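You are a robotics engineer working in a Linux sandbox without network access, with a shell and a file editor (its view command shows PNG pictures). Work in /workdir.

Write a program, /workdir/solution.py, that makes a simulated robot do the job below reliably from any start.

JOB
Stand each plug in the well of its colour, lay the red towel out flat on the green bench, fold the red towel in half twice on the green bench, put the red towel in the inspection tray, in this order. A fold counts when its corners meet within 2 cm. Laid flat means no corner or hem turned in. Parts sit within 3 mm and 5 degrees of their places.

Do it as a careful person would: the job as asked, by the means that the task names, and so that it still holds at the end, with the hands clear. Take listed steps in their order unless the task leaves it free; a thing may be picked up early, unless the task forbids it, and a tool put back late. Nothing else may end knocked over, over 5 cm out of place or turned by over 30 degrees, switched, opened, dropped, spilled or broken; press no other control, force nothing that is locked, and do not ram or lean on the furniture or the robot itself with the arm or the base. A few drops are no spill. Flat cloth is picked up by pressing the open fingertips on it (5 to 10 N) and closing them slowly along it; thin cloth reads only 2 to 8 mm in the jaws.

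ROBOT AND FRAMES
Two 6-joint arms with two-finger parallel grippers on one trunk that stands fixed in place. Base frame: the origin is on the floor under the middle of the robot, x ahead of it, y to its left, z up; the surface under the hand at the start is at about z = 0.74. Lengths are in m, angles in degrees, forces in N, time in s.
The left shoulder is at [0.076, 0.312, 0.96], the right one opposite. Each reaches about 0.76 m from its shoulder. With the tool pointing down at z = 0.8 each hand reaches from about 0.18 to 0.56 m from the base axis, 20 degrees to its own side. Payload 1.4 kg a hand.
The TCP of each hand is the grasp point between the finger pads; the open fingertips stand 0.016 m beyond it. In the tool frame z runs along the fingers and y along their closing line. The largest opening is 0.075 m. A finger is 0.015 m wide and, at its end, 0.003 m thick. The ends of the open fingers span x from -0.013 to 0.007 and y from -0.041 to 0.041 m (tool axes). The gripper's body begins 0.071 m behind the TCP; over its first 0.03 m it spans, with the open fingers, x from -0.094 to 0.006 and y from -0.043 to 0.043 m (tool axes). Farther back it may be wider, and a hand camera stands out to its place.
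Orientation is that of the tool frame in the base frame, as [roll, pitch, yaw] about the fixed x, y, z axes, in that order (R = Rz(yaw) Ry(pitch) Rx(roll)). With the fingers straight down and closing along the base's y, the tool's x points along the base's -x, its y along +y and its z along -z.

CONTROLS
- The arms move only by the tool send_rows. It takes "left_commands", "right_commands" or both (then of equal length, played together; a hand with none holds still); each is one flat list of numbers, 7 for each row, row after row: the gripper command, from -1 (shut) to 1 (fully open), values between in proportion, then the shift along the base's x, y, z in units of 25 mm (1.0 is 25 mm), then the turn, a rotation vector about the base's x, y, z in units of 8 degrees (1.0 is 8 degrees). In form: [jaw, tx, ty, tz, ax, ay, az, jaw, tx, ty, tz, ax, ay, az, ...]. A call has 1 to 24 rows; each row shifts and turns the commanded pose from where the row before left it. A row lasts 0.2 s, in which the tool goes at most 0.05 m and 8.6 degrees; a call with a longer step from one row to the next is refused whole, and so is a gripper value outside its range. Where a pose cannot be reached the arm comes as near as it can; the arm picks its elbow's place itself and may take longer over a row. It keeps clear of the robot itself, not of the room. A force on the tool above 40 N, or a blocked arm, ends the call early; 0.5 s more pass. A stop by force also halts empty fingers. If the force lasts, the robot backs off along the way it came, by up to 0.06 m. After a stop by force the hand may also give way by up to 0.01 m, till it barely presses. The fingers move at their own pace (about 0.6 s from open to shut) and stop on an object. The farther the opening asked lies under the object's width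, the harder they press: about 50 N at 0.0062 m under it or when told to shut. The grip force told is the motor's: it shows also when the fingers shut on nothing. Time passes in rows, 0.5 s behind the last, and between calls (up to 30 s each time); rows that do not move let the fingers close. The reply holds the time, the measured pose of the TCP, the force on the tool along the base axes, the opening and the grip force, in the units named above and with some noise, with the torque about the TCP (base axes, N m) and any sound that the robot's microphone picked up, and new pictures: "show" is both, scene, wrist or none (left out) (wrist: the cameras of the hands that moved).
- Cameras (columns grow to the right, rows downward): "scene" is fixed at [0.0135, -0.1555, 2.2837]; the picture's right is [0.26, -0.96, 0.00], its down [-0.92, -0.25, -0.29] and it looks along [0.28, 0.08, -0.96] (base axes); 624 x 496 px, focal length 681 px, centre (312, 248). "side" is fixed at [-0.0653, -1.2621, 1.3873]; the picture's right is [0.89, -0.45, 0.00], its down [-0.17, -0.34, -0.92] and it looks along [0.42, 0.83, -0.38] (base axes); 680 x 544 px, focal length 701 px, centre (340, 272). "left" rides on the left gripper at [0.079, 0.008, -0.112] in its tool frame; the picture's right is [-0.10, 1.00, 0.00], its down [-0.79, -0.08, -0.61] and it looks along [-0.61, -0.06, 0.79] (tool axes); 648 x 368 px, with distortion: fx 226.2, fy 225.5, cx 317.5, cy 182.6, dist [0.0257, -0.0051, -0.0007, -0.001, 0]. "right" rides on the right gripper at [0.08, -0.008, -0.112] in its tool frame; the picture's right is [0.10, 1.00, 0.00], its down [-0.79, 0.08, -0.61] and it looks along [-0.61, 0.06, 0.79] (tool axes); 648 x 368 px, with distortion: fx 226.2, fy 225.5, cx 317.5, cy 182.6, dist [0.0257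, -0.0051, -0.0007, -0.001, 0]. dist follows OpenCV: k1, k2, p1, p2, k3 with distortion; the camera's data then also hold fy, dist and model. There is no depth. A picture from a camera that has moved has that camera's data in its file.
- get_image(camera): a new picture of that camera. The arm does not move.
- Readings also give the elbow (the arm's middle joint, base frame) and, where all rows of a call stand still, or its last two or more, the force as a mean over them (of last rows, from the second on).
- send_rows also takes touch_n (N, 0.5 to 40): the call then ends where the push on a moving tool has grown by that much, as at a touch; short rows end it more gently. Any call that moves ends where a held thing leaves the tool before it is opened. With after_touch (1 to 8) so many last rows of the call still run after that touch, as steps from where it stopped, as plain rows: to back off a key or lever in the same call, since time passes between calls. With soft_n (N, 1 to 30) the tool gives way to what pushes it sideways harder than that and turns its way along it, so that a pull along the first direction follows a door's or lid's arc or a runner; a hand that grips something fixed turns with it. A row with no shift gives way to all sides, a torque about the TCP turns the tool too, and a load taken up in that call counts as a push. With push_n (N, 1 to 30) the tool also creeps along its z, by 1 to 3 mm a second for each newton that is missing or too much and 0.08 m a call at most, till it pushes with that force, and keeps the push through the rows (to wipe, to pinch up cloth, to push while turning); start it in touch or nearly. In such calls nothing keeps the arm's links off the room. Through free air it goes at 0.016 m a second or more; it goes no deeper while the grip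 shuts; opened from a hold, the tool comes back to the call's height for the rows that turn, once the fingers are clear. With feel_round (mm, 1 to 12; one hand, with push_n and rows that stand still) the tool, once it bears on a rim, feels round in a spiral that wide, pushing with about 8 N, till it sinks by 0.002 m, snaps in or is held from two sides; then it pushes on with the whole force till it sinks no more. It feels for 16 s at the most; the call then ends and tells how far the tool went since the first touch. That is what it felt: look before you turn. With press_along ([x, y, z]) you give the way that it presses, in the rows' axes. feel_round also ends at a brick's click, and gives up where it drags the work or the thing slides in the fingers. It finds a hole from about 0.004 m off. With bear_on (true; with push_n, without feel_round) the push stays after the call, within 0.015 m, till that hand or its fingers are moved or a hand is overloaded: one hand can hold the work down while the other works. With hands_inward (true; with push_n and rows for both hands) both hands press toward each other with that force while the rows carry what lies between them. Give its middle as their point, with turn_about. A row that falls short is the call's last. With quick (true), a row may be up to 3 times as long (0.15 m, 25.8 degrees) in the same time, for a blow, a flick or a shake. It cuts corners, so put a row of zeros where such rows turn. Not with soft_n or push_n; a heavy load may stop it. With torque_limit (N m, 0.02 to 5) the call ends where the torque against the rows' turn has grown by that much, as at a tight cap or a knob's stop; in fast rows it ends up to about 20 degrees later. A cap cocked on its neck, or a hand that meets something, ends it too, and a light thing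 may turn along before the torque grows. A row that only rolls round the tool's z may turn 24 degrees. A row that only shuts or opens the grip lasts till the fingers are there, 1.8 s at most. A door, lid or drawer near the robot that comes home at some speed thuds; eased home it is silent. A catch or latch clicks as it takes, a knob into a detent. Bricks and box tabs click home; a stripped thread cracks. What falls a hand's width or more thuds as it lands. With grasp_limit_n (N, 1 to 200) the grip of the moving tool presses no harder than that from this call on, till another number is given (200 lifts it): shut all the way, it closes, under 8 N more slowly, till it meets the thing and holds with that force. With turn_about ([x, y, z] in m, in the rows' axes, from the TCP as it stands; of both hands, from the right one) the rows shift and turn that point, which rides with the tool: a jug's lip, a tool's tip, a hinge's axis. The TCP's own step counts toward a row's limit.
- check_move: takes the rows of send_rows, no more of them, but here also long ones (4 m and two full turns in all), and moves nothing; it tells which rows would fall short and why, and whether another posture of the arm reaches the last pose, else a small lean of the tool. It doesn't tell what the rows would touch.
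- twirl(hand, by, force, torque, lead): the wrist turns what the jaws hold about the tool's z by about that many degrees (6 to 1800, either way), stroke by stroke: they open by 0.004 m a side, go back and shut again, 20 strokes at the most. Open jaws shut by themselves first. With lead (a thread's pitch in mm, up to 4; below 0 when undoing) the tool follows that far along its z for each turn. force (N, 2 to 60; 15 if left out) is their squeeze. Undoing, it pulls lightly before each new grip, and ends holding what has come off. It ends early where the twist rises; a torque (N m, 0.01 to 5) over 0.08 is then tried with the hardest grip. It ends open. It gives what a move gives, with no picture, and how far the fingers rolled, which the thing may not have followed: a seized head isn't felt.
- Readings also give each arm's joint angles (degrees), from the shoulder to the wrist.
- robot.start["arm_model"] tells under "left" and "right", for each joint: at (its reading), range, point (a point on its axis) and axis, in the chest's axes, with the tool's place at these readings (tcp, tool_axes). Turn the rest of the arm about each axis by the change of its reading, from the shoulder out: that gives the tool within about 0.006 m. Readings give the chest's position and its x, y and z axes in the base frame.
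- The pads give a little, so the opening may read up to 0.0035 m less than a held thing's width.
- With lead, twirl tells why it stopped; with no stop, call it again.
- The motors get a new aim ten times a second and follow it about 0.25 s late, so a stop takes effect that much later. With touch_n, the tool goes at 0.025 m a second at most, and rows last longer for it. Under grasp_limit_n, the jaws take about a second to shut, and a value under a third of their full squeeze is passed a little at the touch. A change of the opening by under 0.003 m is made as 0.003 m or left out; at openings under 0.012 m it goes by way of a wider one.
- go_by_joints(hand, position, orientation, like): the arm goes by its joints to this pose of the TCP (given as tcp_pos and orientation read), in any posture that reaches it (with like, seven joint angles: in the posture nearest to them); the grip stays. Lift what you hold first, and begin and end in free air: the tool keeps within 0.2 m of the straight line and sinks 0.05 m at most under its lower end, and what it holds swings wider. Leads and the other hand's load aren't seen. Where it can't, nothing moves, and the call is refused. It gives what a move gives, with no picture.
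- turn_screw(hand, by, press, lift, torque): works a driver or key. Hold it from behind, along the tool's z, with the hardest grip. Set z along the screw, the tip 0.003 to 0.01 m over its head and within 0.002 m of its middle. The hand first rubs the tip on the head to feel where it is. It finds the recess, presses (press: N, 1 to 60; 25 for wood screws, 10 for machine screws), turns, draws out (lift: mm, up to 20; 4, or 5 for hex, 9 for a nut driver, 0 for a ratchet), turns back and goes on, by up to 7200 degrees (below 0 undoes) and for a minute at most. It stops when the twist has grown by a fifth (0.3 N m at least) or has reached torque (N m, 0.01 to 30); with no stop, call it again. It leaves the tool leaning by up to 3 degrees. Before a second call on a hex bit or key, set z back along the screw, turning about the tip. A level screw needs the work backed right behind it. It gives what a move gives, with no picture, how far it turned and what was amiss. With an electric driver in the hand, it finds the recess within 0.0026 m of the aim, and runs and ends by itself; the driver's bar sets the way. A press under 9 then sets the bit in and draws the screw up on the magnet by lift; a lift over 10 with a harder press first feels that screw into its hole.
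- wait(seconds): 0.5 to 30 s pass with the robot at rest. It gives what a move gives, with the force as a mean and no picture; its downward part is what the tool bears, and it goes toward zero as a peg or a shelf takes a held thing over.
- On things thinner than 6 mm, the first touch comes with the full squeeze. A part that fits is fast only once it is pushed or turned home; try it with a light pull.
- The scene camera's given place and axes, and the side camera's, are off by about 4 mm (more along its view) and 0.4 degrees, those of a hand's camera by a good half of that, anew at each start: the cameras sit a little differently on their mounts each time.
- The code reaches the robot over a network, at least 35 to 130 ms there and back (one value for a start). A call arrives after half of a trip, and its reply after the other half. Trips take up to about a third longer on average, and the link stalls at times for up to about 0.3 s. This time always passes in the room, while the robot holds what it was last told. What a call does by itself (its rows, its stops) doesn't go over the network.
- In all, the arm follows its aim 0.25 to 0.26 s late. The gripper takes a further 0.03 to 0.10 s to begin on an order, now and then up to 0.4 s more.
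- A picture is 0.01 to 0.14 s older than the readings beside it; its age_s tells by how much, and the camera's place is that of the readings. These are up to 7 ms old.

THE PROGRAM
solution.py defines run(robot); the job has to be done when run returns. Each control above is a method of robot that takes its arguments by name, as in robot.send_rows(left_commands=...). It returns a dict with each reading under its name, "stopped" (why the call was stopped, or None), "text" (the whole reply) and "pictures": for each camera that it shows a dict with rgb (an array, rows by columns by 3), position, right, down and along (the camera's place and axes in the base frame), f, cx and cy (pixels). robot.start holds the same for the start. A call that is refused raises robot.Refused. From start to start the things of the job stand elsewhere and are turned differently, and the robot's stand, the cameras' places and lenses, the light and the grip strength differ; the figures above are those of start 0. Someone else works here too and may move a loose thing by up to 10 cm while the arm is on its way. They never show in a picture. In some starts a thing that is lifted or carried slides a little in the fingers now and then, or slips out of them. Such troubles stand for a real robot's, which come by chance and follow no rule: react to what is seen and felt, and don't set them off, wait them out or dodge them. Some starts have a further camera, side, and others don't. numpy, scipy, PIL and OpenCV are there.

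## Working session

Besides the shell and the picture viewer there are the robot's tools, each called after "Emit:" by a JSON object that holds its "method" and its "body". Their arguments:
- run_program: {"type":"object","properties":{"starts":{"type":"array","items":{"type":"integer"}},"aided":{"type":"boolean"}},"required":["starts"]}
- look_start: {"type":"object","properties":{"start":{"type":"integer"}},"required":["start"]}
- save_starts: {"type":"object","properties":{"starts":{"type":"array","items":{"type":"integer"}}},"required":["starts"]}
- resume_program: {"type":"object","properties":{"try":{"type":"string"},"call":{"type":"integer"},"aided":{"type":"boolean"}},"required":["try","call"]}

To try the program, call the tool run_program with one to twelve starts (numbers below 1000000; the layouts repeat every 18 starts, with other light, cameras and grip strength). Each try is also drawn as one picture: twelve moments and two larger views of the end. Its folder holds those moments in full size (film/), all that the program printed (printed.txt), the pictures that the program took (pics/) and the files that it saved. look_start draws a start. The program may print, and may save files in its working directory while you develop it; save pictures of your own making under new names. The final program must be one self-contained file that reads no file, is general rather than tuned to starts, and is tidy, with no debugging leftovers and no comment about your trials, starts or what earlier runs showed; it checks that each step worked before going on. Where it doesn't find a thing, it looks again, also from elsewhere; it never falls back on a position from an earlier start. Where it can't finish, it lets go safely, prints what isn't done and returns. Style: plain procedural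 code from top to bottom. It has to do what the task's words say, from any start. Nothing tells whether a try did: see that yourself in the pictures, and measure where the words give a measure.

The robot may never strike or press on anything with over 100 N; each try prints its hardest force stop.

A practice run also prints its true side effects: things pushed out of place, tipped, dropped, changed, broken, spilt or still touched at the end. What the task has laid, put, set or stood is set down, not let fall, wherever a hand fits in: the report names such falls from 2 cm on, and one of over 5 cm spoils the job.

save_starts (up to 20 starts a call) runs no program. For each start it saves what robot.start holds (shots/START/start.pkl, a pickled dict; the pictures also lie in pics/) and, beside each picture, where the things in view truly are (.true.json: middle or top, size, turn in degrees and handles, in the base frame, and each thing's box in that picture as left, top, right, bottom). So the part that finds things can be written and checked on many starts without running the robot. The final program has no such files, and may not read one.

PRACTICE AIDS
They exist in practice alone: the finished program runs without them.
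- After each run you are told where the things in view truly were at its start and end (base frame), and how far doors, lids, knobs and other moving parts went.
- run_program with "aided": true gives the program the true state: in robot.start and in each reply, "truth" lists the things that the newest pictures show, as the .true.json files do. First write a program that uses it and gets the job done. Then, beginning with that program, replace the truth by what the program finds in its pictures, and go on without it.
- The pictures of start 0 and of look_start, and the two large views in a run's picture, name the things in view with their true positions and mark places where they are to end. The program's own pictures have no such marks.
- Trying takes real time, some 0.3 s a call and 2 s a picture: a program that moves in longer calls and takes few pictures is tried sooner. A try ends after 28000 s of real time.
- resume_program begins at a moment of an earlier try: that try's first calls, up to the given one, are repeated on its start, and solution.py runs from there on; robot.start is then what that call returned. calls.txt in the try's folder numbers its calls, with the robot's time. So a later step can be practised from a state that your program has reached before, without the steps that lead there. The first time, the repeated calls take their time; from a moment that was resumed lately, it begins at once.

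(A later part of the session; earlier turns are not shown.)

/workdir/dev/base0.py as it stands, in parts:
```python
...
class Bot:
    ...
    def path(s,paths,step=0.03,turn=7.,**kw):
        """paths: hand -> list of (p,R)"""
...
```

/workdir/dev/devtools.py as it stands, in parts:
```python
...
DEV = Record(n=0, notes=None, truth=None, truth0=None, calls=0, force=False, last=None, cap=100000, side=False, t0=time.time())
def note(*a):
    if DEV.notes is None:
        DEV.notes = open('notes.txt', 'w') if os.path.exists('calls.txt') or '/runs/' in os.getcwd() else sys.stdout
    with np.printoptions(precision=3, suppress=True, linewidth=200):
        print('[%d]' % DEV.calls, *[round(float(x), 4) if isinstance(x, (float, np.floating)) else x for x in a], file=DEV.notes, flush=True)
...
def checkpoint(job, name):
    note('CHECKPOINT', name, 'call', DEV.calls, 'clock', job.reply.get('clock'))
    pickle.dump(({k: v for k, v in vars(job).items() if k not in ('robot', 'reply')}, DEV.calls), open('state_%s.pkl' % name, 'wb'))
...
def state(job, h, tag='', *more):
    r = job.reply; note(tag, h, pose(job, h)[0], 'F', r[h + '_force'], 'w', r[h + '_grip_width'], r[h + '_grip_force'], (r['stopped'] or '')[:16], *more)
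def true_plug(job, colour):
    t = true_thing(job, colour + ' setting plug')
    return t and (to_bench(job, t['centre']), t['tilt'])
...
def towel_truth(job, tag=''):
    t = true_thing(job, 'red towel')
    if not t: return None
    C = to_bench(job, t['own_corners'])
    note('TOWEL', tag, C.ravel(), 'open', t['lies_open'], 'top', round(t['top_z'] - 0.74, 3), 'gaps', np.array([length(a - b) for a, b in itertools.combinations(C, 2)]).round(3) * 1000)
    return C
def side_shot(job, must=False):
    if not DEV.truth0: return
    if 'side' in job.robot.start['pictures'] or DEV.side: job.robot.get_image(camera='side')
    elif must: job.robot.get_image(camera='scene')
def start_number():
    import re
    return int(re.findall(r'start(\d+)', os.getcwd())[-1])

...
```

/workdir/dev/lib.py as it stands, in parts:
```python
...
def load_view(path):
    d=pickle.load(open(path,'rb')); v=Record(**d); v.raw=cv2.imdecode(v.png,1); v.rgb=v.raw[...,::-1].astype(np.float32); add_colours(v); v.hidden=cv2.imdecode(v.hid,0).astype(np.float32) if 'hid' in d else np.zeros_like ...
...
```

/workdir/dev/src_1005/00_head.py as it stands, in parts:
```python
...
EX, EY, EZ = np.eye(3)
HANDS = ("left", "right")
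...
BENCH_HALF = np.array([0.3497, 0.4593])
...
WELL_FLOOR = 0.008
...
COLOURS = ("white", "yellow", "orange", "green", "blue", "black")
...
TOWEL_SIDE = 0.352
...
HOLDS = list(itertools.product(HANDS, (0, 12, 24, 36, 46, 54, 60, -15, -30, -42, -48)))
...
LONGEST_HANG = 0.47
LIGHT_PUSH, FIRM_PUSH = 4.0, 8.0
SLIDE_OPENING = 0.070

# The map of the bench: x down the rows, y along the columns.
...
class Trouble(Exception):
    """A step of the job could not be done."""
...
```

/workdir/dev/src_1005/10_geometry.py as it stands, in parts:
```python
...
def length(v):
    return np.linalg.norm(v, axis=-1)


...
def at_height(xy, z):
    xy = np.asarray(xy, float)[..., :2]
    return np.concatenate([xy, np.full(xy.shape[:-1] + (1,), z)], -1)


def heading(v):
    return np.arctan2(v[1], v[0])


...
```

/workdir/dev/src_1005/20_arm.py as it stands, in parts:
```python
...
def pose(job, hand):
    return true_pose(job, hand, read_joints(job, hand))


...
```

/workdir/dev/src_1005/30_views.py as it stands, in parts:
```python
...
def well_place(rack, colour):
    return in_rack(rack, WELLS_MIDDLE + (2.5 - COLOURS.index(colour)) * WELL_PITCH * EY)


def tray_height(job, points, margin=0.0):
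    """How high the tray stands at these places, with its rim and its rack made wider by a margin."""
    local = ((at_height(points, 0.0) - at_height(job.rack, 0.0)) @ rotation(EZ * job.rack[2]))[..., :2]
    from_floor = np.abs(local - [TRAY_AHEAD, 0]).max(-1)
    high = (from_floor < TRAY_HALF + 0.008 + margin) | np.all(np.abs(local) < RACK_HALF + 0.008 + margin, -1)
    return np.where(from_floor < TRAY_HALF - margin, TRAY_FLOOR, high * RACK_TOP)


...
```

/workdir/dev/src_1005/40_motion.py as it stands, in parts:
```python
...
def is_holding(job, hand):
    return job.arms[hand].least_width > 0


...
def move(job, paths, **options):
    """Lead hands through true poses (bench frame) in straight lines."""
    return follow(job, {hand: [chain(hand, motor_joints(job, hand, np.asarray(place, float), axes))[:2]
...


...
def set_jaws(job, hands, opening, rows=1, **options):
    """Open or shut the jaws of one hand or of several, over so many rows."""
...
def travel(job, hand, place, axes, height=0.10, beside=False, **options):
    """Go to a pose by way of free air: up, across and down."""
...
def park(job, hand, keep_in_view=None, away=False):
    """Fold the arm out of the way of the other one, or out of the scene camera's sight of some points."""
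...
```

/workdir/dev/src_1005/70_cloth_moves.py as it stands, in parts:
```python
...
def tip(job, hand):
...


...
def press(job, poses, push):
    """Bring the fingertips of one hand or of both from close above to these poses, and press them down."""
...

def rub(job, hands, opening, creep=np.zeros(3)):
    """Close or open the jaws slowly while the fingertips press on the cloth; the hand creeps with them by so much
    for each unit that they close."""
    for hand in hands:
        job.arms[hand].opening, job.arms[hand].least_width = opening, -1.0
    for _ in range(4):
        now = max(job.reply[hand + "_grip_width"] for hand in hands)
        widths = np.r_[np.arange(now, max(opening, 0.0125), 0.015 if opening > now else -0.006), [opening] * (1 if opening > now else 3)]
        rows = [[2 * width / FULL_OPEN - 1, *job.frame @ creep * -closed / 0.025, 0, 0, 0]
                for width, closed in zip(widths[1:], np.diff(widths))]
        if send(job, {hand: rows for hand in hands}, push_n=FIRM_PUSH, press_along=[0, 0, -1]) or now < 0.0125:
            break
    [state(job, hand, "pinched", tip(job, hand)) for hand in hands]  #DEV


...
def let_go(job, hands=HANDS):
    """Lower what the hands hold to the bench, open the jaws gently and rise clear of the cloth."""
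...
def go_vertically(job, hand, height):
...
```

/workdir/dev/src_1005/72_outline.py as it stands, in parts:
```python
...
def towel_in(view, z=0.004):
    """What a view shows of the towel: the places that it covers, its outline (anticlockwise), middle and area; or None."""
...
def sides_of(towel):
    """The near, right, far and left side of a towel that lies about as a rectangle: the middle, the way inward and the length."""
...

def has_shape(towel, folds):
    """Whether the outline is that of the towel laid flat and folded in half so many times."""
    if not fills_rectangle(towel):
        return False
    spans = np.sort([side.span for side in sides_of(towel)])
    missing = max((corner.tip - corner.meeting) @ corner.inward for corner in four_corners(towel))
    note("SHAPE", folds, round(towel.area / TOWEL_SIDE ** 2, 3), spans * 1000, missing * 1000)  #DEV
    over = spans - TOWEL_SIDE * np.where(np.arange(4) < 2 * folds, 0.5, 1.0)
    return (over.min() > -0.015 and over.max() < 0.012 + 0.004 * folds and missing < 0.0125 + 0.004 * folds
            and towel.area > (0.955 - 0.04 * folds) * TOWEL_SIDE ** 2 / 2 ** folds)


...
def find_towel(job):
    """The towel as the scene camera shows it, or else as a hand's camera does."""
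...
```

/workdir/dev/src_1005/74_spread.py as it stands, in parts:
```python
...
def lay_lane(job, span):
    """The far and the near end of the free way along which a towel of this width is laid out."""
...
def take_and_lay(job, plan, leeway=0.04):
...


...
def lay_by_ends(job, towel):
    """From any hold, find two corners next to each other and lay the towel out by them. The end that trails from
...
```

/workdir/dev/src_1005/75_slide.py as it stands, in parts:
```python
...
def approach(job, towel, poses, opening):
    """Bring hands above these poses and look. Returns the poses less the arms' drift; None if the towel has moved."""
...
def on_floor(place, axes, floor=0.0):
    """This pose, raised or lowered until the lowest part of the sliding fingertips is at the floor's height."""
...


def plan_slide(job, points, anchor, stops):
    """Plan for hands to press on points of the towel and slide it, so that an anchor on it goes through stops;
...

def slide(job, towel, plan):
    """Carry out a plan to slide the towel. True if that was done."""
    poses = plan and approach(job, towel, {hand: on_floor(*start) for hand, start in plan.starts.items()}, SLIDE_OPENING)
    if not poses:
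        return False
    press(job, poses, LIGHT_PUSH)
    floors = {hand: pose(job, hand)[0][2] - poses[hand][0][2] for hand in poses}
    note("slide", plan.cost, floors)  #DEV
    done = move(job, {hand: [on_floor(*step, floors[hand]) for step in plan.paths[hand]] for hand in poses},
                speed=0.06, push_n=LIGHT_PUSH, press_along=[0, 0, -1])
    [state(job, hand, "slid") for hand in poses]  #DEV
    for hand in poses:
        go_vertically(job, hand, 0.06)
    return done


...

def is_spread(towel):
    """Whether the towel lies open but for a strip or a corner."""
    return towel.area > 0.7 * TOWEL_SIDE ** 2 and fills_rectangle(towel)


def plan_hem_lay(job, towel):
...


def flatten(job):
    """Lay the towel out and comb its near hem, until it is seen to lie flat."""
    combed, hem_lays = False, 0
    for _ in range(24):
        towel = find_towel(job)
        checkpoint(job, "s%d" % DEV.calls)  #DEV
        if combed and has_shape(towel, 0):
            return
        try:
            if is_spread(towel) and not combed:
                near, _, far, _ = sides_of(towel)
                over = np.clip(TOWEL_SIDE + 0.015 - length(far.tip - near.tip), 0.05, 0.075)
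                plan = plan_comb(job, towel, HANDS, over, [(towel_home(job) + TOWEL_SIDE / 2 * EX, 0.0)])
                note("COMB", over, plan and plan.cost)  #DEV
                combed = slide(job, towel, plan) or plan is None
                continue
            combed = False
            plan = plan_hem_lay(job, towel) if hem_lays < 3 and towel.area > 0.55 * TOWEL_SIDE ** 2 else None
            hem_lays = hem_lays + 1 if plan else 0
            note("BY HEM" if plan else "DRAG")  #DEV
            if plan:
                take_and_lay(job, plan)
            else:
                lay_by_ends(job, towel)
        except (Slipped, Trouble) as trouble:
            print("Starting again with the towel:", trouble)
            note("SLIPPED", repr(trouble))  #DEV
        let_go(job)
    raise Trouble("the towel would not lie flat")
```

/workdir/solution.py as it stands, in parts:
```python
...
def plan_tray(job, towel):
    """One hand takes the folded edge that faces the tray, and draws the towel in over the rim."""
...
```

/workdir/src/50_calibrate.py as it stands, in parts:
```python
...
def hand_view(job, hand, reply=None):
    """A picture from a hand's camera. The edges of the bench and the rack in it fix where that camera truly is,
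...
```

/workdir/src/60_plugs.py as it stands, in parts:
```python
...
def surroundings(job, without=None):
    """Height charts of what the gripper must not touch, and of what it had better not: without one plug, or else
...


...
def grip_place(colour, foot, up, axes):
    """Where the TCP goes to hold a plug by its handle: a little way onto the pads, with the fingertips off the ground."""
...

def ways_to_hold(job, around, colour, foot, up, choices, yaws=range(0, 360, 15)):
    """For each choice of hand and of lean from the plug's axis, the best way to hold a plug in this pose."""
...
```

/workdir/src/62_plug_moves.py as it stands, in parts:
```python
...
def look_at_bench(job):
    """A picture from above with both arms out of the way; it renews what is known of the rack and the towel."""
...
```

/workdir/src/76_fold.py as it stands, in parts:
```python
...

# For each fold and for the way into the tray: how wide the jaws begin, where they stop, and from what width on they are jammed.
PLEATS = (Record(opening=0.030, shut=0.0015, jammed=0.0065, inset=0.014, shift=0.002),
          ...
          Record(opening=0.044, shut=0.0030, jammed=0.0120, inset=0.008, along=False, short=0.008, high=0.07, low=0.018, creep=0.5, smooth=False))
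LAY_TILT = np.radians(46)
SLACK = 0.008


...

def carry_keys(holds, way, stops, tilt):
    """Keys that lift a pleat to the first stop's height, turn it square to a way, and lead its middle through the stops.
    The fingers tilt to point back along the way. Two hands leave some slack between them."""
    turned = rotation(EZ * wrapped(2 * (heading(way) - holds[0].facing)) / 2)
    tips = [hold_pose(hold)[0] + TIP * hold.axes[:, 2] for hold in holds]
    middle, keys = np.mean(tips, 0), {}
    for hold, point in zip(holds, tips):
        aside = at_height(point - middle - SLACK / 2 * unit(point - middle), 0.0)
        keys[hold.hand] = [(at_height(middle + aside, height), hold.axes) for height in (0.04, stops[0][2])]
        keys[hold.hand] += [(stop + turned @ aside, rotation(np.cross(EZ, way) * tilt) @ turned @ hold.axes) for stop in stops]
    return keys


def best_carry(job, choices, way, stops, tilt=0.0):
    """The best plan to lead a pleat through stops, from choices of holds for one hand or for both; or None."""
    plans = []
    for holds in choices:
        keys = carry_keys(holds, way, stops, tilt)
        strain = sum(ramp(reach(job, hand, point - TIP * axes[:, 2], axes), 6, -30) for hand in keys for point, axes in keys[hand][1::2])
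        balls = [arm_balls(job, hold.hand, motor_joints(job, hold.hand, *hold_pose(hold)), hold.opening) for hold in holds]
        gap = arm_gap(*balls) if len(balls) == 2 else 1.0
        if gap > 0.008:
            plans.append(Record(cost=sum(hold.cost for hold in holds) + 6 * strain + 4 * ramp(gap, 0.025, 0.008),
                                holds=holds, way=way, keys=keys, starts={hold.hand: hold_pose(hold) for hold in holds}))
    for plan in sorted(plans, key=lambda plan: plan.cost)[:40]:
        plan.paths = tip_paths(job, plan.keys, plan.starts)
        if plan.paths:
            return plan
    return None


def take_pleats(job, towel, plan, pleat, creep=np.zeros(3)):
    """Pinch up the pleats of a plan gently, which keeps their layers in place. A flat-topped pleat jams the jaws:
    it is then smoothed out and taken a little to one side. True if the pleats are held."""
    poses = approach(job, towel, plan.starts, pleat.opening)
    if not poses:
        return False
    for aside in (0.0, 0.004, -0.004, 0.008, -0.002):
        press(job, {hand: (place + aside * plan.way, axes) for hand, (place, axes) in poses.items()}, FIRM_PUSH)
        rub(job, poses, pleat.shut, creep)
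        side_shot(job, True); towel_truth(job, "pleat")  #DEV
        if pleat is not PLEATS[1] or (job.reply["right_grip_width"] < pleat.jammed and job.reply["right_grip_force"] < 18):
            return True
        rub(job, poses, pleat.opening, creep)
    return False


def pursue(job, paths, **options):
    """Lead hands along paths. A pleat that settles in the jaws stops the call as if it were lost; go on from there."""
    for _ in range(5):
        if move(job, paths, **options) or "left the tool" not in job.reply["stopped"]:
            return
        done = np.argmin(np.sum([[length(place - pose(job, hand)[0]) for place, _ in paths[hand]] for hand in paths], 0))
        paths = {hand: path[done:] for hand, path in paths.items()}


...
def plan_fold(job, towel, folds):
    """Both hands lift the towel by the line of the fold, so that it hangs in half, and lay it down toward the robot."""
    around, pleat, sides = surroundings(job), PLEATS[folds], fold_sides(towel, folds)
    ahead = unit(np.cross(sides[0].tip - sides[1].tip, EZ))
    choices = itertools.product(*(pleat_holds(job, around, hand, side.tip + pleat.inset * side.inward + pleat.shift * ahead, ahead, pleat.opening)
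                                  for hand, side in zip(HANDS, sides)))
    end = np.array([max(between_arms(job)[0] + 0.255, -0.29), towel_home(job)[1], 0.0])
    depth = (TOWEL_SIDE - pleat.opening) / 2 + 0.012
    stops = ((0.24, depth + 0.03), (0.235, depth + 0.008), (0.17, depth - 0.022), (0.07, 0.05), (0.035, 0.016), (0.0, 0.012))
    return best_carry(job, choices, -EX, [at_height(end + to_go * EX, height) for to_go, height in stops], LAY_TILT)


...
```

View /workdir/dev/a.png

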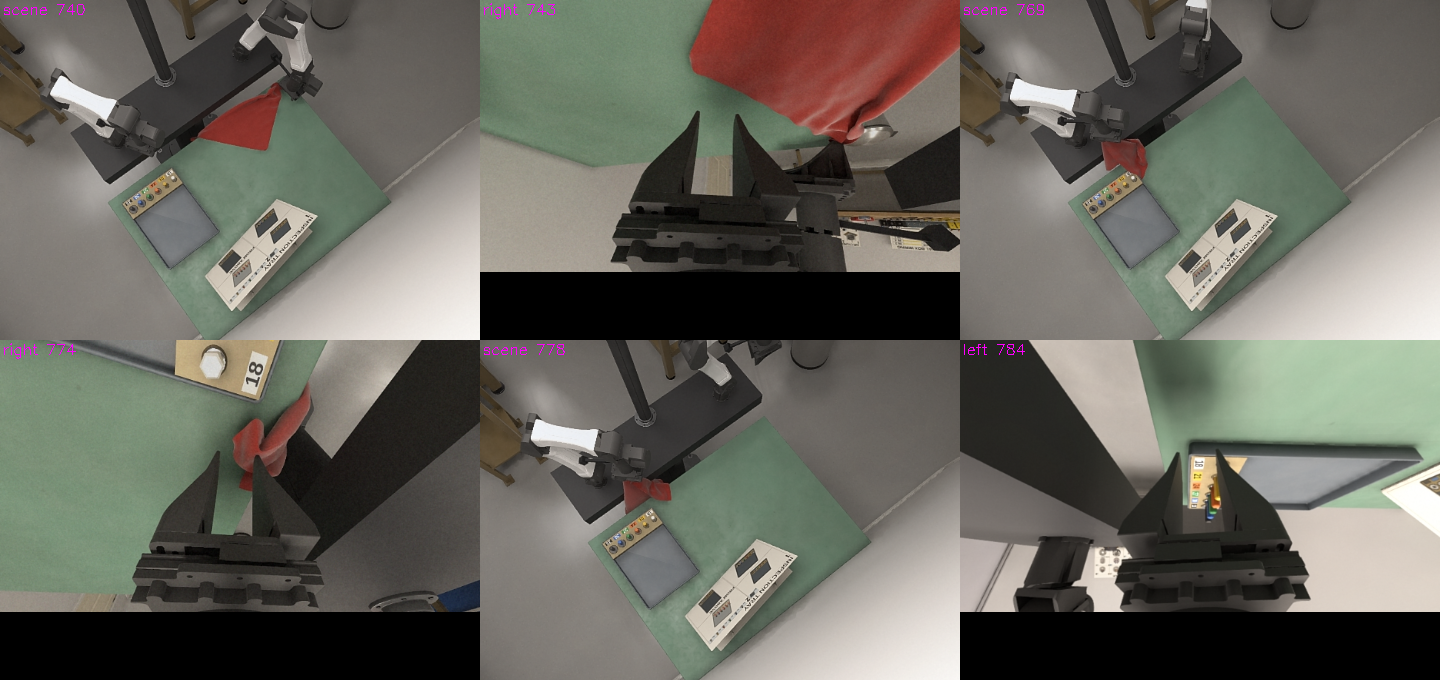

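```bash
cd /workdir; cp -r src dev/src_1120; python3 - <<'E'
import re
def sub(path, a, b):
    s=open(path).read(); assert s.count(a)==1,(path,a,s.count(a)); open(path,'w').write(s.replace(a,b))
p='src/75_slide.py'
s=open(p).read()
i=s.index('def slide(job'); j=s.index('def is_spread')
s=s[:i]+'''def glide(job, plan, poses):
    """Lead hands that were pressed down at these poses along the paths of a plan."""
    floors = {hand: pose(job, hand)[0][2] - poses[hand][0][2] for hand in poses}
    note("slide", plan.cost, floors)  #DEV
    done = move(job, {hand: [on_floor(*step, floors[hand]) for step in plan.paths[hand]] for hand in poses},
                speed=0.06, push_n=LIGHT_PUSH, press_along=[0, 0, -1])
    [state(job, hand, "slid") for hand in poses]  #DEV
    return done


def slide(job, towel, plan):
    """Carry out a plan to slide the towel; the hands stay on it. True if that was done."""
    poses = plan and approach(job, towel, {hand: on_floor(*start) for hand, start in plan.starts.items()}, SLIDE_OPENING)
    if not poses:
        return False
    press(job, poses, LIGHT_PUSH)
    return glide(job, plan, poses)


def towel_home(job):
    """Where the middle of the towel lies best while it is flat."""
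    return lay_lane(job, TOWEL_SIDE)[1] + 0.16 * EX


def plan_overhang(job, towel):
    """Plan to draw the towel's near side over the edge of the bench."""
    near, _, far, _ = sides_of(towel)
    over = np.clip(TOWEL_SIDE + 0.015 - length(far.tip - near.tip), 0.05, 0.075)
    lane, square = lay_lane(job, TOWEL_SIDE)[1], -heading(near.inward)
    middle = near.tip + (lane[0] + BENCH_HALF[0] + over) * near.inward
    aside = np.cross(EZ, near.inward) * (near.span / 2 - 0.06)
    end = np.array([lane[0], np.clip(near.tip[1], lane[1] - 0.04, lane[1] + 0.04), 0.0])
    return plan_slide(job, {"left": middle + aside, "right": middle - aside}, middle, [(end + 0.06 * EX, square), (end, square)])


def plan_pull_back(job):
    """Plan for the hands that press on the overhanging towel to pull it home by its far side."""
    points = {}
    for hand in HANDS:
        here, towel = tip(job, hand), towel_in(hand_view(job, hand))
        ahead = towel.points[np.abs(towel.points[:, 1] - here[1]) < 0.05, 0] if towel else []
        points[hand] = np.array([np.max(ahead, initial=here[0] + 0.12) - 0.045, here[1], 0.0])
    towel_truth(job, "overhang"); note("  far", points)  #DEV
    middle, square = (points["left"] + points["right"]) / 2, np.pi / 2 - heading(points["left"] - points["right"])
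    return plan_slide(job, points, middle, [(towel_home(job) + (TOWEL_SIDE / 2 - 0.045) * EX, square)])


def comb(job, towel):
    """Let the near side hang over the edge of the bench, where whatever is turned in falls open, and pull it back.
    One hand always presses on the towel, so that it cannot slide off."""
    if not slide(job, towel, plan_overhang(job, towel)):
        return
    plan = plan_pull_back(job)
    if plan is None:
        move(job, {hand: [(pose(job, hand)[0] + 0.12 * EX, pose(job, hand)[1])] for hand in HANDS},
             speed=0.06, push_n=LIGHT_PUSH, press_along=[0, 0, -1])
        return
    poses = {hand: on_floor(*start) for hand, start in plan.starts.items()}
    for hand, (place, axes) in poses.items():
        go_vertically(job, hand, 0.05)
        move(job, {hand: [(place + 0.05 * EZ, axes)]})
        press(job, {hand: (place, axes)}, LIGHT_PUSH)
    glide(job, plan, poses)


'''+s[j:]
i=s.index('def flatten(job')
s=s[:i]+'''def flatten(job):
    """Lay the towel out and comb its near hem, until it is seen to lie flat where it can be folded."""
    combed, hem_lays = False, 0
    for attempt in range(24):
        towel = find_towel(job)
        checkpoint(job, "s%d" % DEV.calls)  #DEV
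        if has_shape(towel, 0, 0.0004 * attempt) and plan_fold(job, towel, 0):
            return
        try:
            combed = is_spread(towel) and not combed
            plan = plan_hem_lay(job, towel) if not combed and hem_lays < 3 and towel.area > 0.55 * TOWEL_SIDE ** 2 else None
            note("COMB" if combed else "BY HEM" if plan else "DRAG")  #DEV
            if combed:
                comb(job, towel)
            elif plan:
                hem_lays += 1
                take_and_lay(job, plan)
            else:
                hem_lays = 0
                lay_by_ends(job, towel)
        except (Slipped, Trouble) as trouble:
            print("Starting again with the towel:", trouble)
            note("SLIPPED", repr(trouble))  #DEV
        let_go(job)
    raise Trouble("the towel would not lie flat")
'''
open(p,'w').write(s)
sub('src/72_outline.py','def has_shape(towel, folds):','def has_shape(towel, folds, leeway=0.0):')
sub('src/72_outline.py','missing < 0.0125 + 0.004 * folds','missing < 0.0125 + 0.004 * folds + leeway')
sub('src/70_cloth_moves.py','''    for hand in hands:
        if is_holding(job, hand) and tip(job, hand)[2] > 0.06:
            go_vertically(job, hand, 0.05)
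    set_jaws(job, hands, 0.03, rows=3)
''','''    for hand in hands:
        if is_holding(job, hand) and tip(job, hand)[2] > 0.06:
            go_vertically(job, hand, 0.05)
    shut = [hand for hand in hands if job.reply[hand + "_grip_width"] < 0.015]
    if shut:
        set_jaws(job, shut, 0.03, rows=3)
''')
sub('src/70_cloth_moves.py','def rub(job, hands, opening, creep=np.zeros(3)):','def rub(job, hands, opening, creep=np.zeros(3), squeeze=FULL_SQUEEZE):')
sub('src/70_cloth_moves.py','push_n=FIRM_PUSH, press_along=[0, 0, -1]) or now < 0.0125:','push_n=FIRM_PUSH, press_along=[0, 0, -1], grasp_limit_n=squeeze) or now < 0.0125:')
sub('src/00_head.py','LIGHT_PUSH, FIRM_PUSH = 4.0, 8.0\n','LIGHT_PUSH, FIRM_PUSH = 4.0, 8.0\nFULL_SQUEEZE = 200\n')
p='src/76_fold.py'
s=open(p).read()
i=s.index('# For each fold'); j=s.index('LAY_TILT')
s=s[:i]+'''# For each fold and for the way into the tray: how wide the jaws begin, where they stop, their squeeze,
# the least width of a pleat that holds all layers, and how far inside the edge it is taken.
PLEATS = (Record(opening=0.030, shut=0.0, squeeze=25, least=0.0012, inset=0.014, shift=0.002, slack=0.002),
          Record(opening=0.054, shut=0.002, squeeze=15, least=0.003, inset=0.015, shift=0.001, slack=0.004),
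          Record(opening=0.056, shut=0.0, squeeze=18, least=0.006, inset=0.036, along=False, short=0.036, high=0.07, low=0.012, creep=0.0, smooth=True, slack=0.0))
'''+s[j:]
s=s.replace('SLACK = 0.008\n','')
s=s.replace('def carry_keys(holds, way, stops, tilt):','def carry_keys(holds, way, stops, tilt, slack):').replace('SLACK / 2','slack / 2')
s=s.replace('def best_carry(job, choices, way, stops, tilt=0.0):','def best_carry(job, choices, way, stops, tilt=0.0, slack=0.0):').replace('carry_keys(holds, way, stops, tilt)\n','carry_keys(holds, way, stops, tilt, slack)\n')
s=s.replace('for to_go, height in stops], LAY_TILT)','for to_go, height in stops], LAY_TILT, pleat.slack)')
i=s.index('def take_pleats'); j=s.index('def pursue')
s=s[:i]+'''def take_pleats(job, towel, plan, pleat, creep=np.zeros(3)):
    """Pinch up the pleats of a plan gently, which keeps their layers in place. If a pleat lacks a layer, they are
    smoothed out again. True if the pleats are held."""
    poses = approach(job, towel, plan.starts, pleat.opening)
    if not poses:
        return False
    press(job, poses, FIRM_PUSH)
    rub(job, poses, pleat.shut, creep, pleat.squeeze)
    side_shot(job, True); towel_truth(job, "pleat")  #DEV
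    if all(job.reply[hand + "_grip_width"] > pleat.least for hand in poses):
        return True
    rub(job, poses, pleat.opening, creep)
    return False


'''+s[j:]
open(p,'w').write(s)
E
cat > dev/batch_tail.py <<'E'
def toss_plugs(job):
    """dev only: throw the plugs that stand in the towel's way off the bench, by the truth"""
    look_at_bench(job)
    for colour in COLOURS:
        t = true_plug(job, colour)
        if t and t[1] < 15: job.plugs[colour] = Record(foot=at_height(t[0], float(tray_height(job, t[0]))), up=EZ)
    for colour in list(job.plugs):
        plug = job.plugs[colour]
        takes = ways_to_hold(job, surroundings(job, colour), colour, plug.foot, plug.up, HOLDS, range(0, 360, 30))
        job.plugs.pop(colour)
        if not takes or (plug.foot[1] < -0.2 and tray_height(job, plug.foot) == 0): continue
        hold = min(takes.values(), key=lambda h: h.cost); hand = hold.hand
        place = grip_place(colour, plug.foot, EZ, hold.axes); job.arms[hand].opening = 0.04
        try:
            travel(job, hand, place + 0.08 * EZ, hold.axes)
            move(job, {hand: [(place, hold.axes)]}, rest=1); set_jaws(job, hand, 0.0)
            park(job, hand, away=True); set_jaws(job, hand, 0.04)
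        except Trouble as e: note('toss', e)
    job.seated = set(COLOURS)
    job.plugs = {c: Record(foot=well_place(job.rack, c) + WELL_FLOOR * EZ, up=EZ) for c in COLOURS}
_run = run
def run(robot):
    global seat_plugs, unseen_plugs
    n = start_number()
    DEV.force = True
    exec(open('/workdir/dev/variants.py').read(), globals(), {'n': n})
    if DEV.toss: seat_plugs, unseen_plugs = toss_plugs, lambda job: []
    note('VARIANT', [vars(p) for p in PLEATS])
    try: _run(robot)
    except SystemError as e: print(e)
    except Exception:
        import traceback; traceback.print_exc(); note('CRASH', traceback.format_exc()[-600:])
E
grep -n "def plan_tray" -A12 src/76_fold.py; dev/go.sh t11_body.py 058_start5 f4 - 4 force
```

```text
135:def plan_tray(job, towel):
136-    """One hand takes the folded edge that faces the tray, and draws the towel in over the rim."""
137-    around, pleat, side = surroundings(job), PLEATS[2], sides_of(towel)[1]
138-    way, depth = rotation(EZ * job.rack[2]) @ -EY, 2 * (towel.middle - side.tip) @ side.inward
139-    end = in_rack(job.rack, [TRAY_AHEAD, 0.0, 0.0]) + (depth / 2 - pleat.short) * way
140-    stops = [at_height(end - back * way, z) for back, z in ((0.22, pleat.high), (0.10, pleat.high), (0.03, 0.045), (0.0, 0.028), (0.0, pleat.low))]
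141-    closing = np.cross(EZ, side.inward) if pleat.along else side.inward
142-    choices = [[hold] for hand in HANDS for hold in pleat_holds(job, around, hand, side.tip + pleat.inset * side.inward, closing, pleat.opening, side.inward)]
143-    return best_carry(job, choices, way, stops)
144-
145-
146-def is_in_tray(job, towel):
147-    local = (towel.outline - in_rack(job.rack, [TRAY_AHEAD, 0.0, 0.0])) @ rotation(EZ * job.rack[2])
2485 solution.py
resume 058_start5 call 480
```

```bash
cd /workdir; python3 - <<'E'
s=open('dev/batch_tail.py').read()
s=s.replace("    exec(open('/workdir/dev/variants.py').read(), globals(), {'n': n})\n","    variants(n)\n")
open('dev/batch_tail.py','w').write(s)
E
cat > dev/variants.py <<'E'
def variants(n):
    DEV.cap, DEV.toss = 410, True
    if n % 2: vars(PLEATS[2]).update(opening=0.054, inset=0.016, along=True, short=0.018, high=0.09)
E
cat > dev/bb.sh <<'E'
#!/bin/bash
cd /workdir; cat src/*.py dev/devtools.py dev/batch_tail.py dev/variants.py > solution.py; python3 -m py_compile solution.py && wc -l solution.py; python3 -m pyflakes solution.py 2>&1 | head
E
chmod +x dev/bb.sh; dev/bb.sh
cat > dev/t47.py <<'E'
import sys; sys.path.insert(0,'/workdir/dev')
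from lib import *
import time
def load(run,state):
    d,calls=pickle.load(open('/workdir/runs/%s/state_%s.pkl'%(run,state),'rb'))
    job=Record(**d); vs=[(f,pickle.load(open(f,'rb'))['calls']) for f in sorted(glob.glob('/workdir/runs/%s/v/*_scene.pkl'%run))]
    f=min(vs,key=lambda v:abs(v[1]-calls))[0]; return job,towel_in(load_view(f))
if __name__=='__main__':
  for run,st in (('064_start27','s407'),('064_start35','s362'),('064_start32','s328'),('064_start24',None)):
    if not st: continue
    job,towel=load(run,st); t=time.time(); p=plan_overhang(job,towel); print(run,p and p.cost,time.time()-t, has_shape(towel,0))
    for x in (-0.19,-0.1):
        pts={h:np.array([x,towel_home(job)[1]+s*0.116,0]) for h,s in zip(HANDS,(1,-1))}
        p=plan_slide(job,pts,(pts['left']+pts['right'])/2,[(towel_home(job)+0.131*EX,0.0)]); print('  pull',p and p.cost)
  job,towel=load('058_start5','f4')
  for v in ({},dict(opening=0.054, inset=0.016, along=True, short=0.018, high=0.09)):
    vars(PLEATS[2]).update(v); p=plan_tray(job,towel); print(p and (p.cost,[(h.point,np.degrees(h.yaw),np.degrees(np.arccos(-h.axes[2,2]))) for h in p.holds]))
E
python3 dev/t47.py
```

```text
2546 solution.py
python3.13: No module named pyflakes
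[0] SHAPE 0 0.983 [345.14  346.692 351.109 352.061] 6.5495
064_start27 0.2792526803190956 0.04905343055725098 True
  pull 3.455751918948772
  pull 3.1415926535897927
[0] SHAPE 0 0.875 [302.529 325.475 342.398 349.261] 7.2583
064_start35 0.0 0.04758930206298828 False
  pull 4.71238898038469
  pull 3.874630939427411
[0] SHAPE 0 0.817 [291.152 294.242 346.068 347.776] 7.8438
064_start32 2.3038346126325147 0.07108831405639648 False
  pull 2.9321531433504773
  pull 2.5132741228718376
(np.float64(0.041958889188577486), [(array([-0.097, -0.064,  0.   ]), np.float64(0.3818247923285108), np.float64(0.0))])
(np.float64(0.47118116871930815), [(array([-0.097, -0.084,  0.   ]), np.float64(-89.6181752076715), np.float64(0.0))])
```

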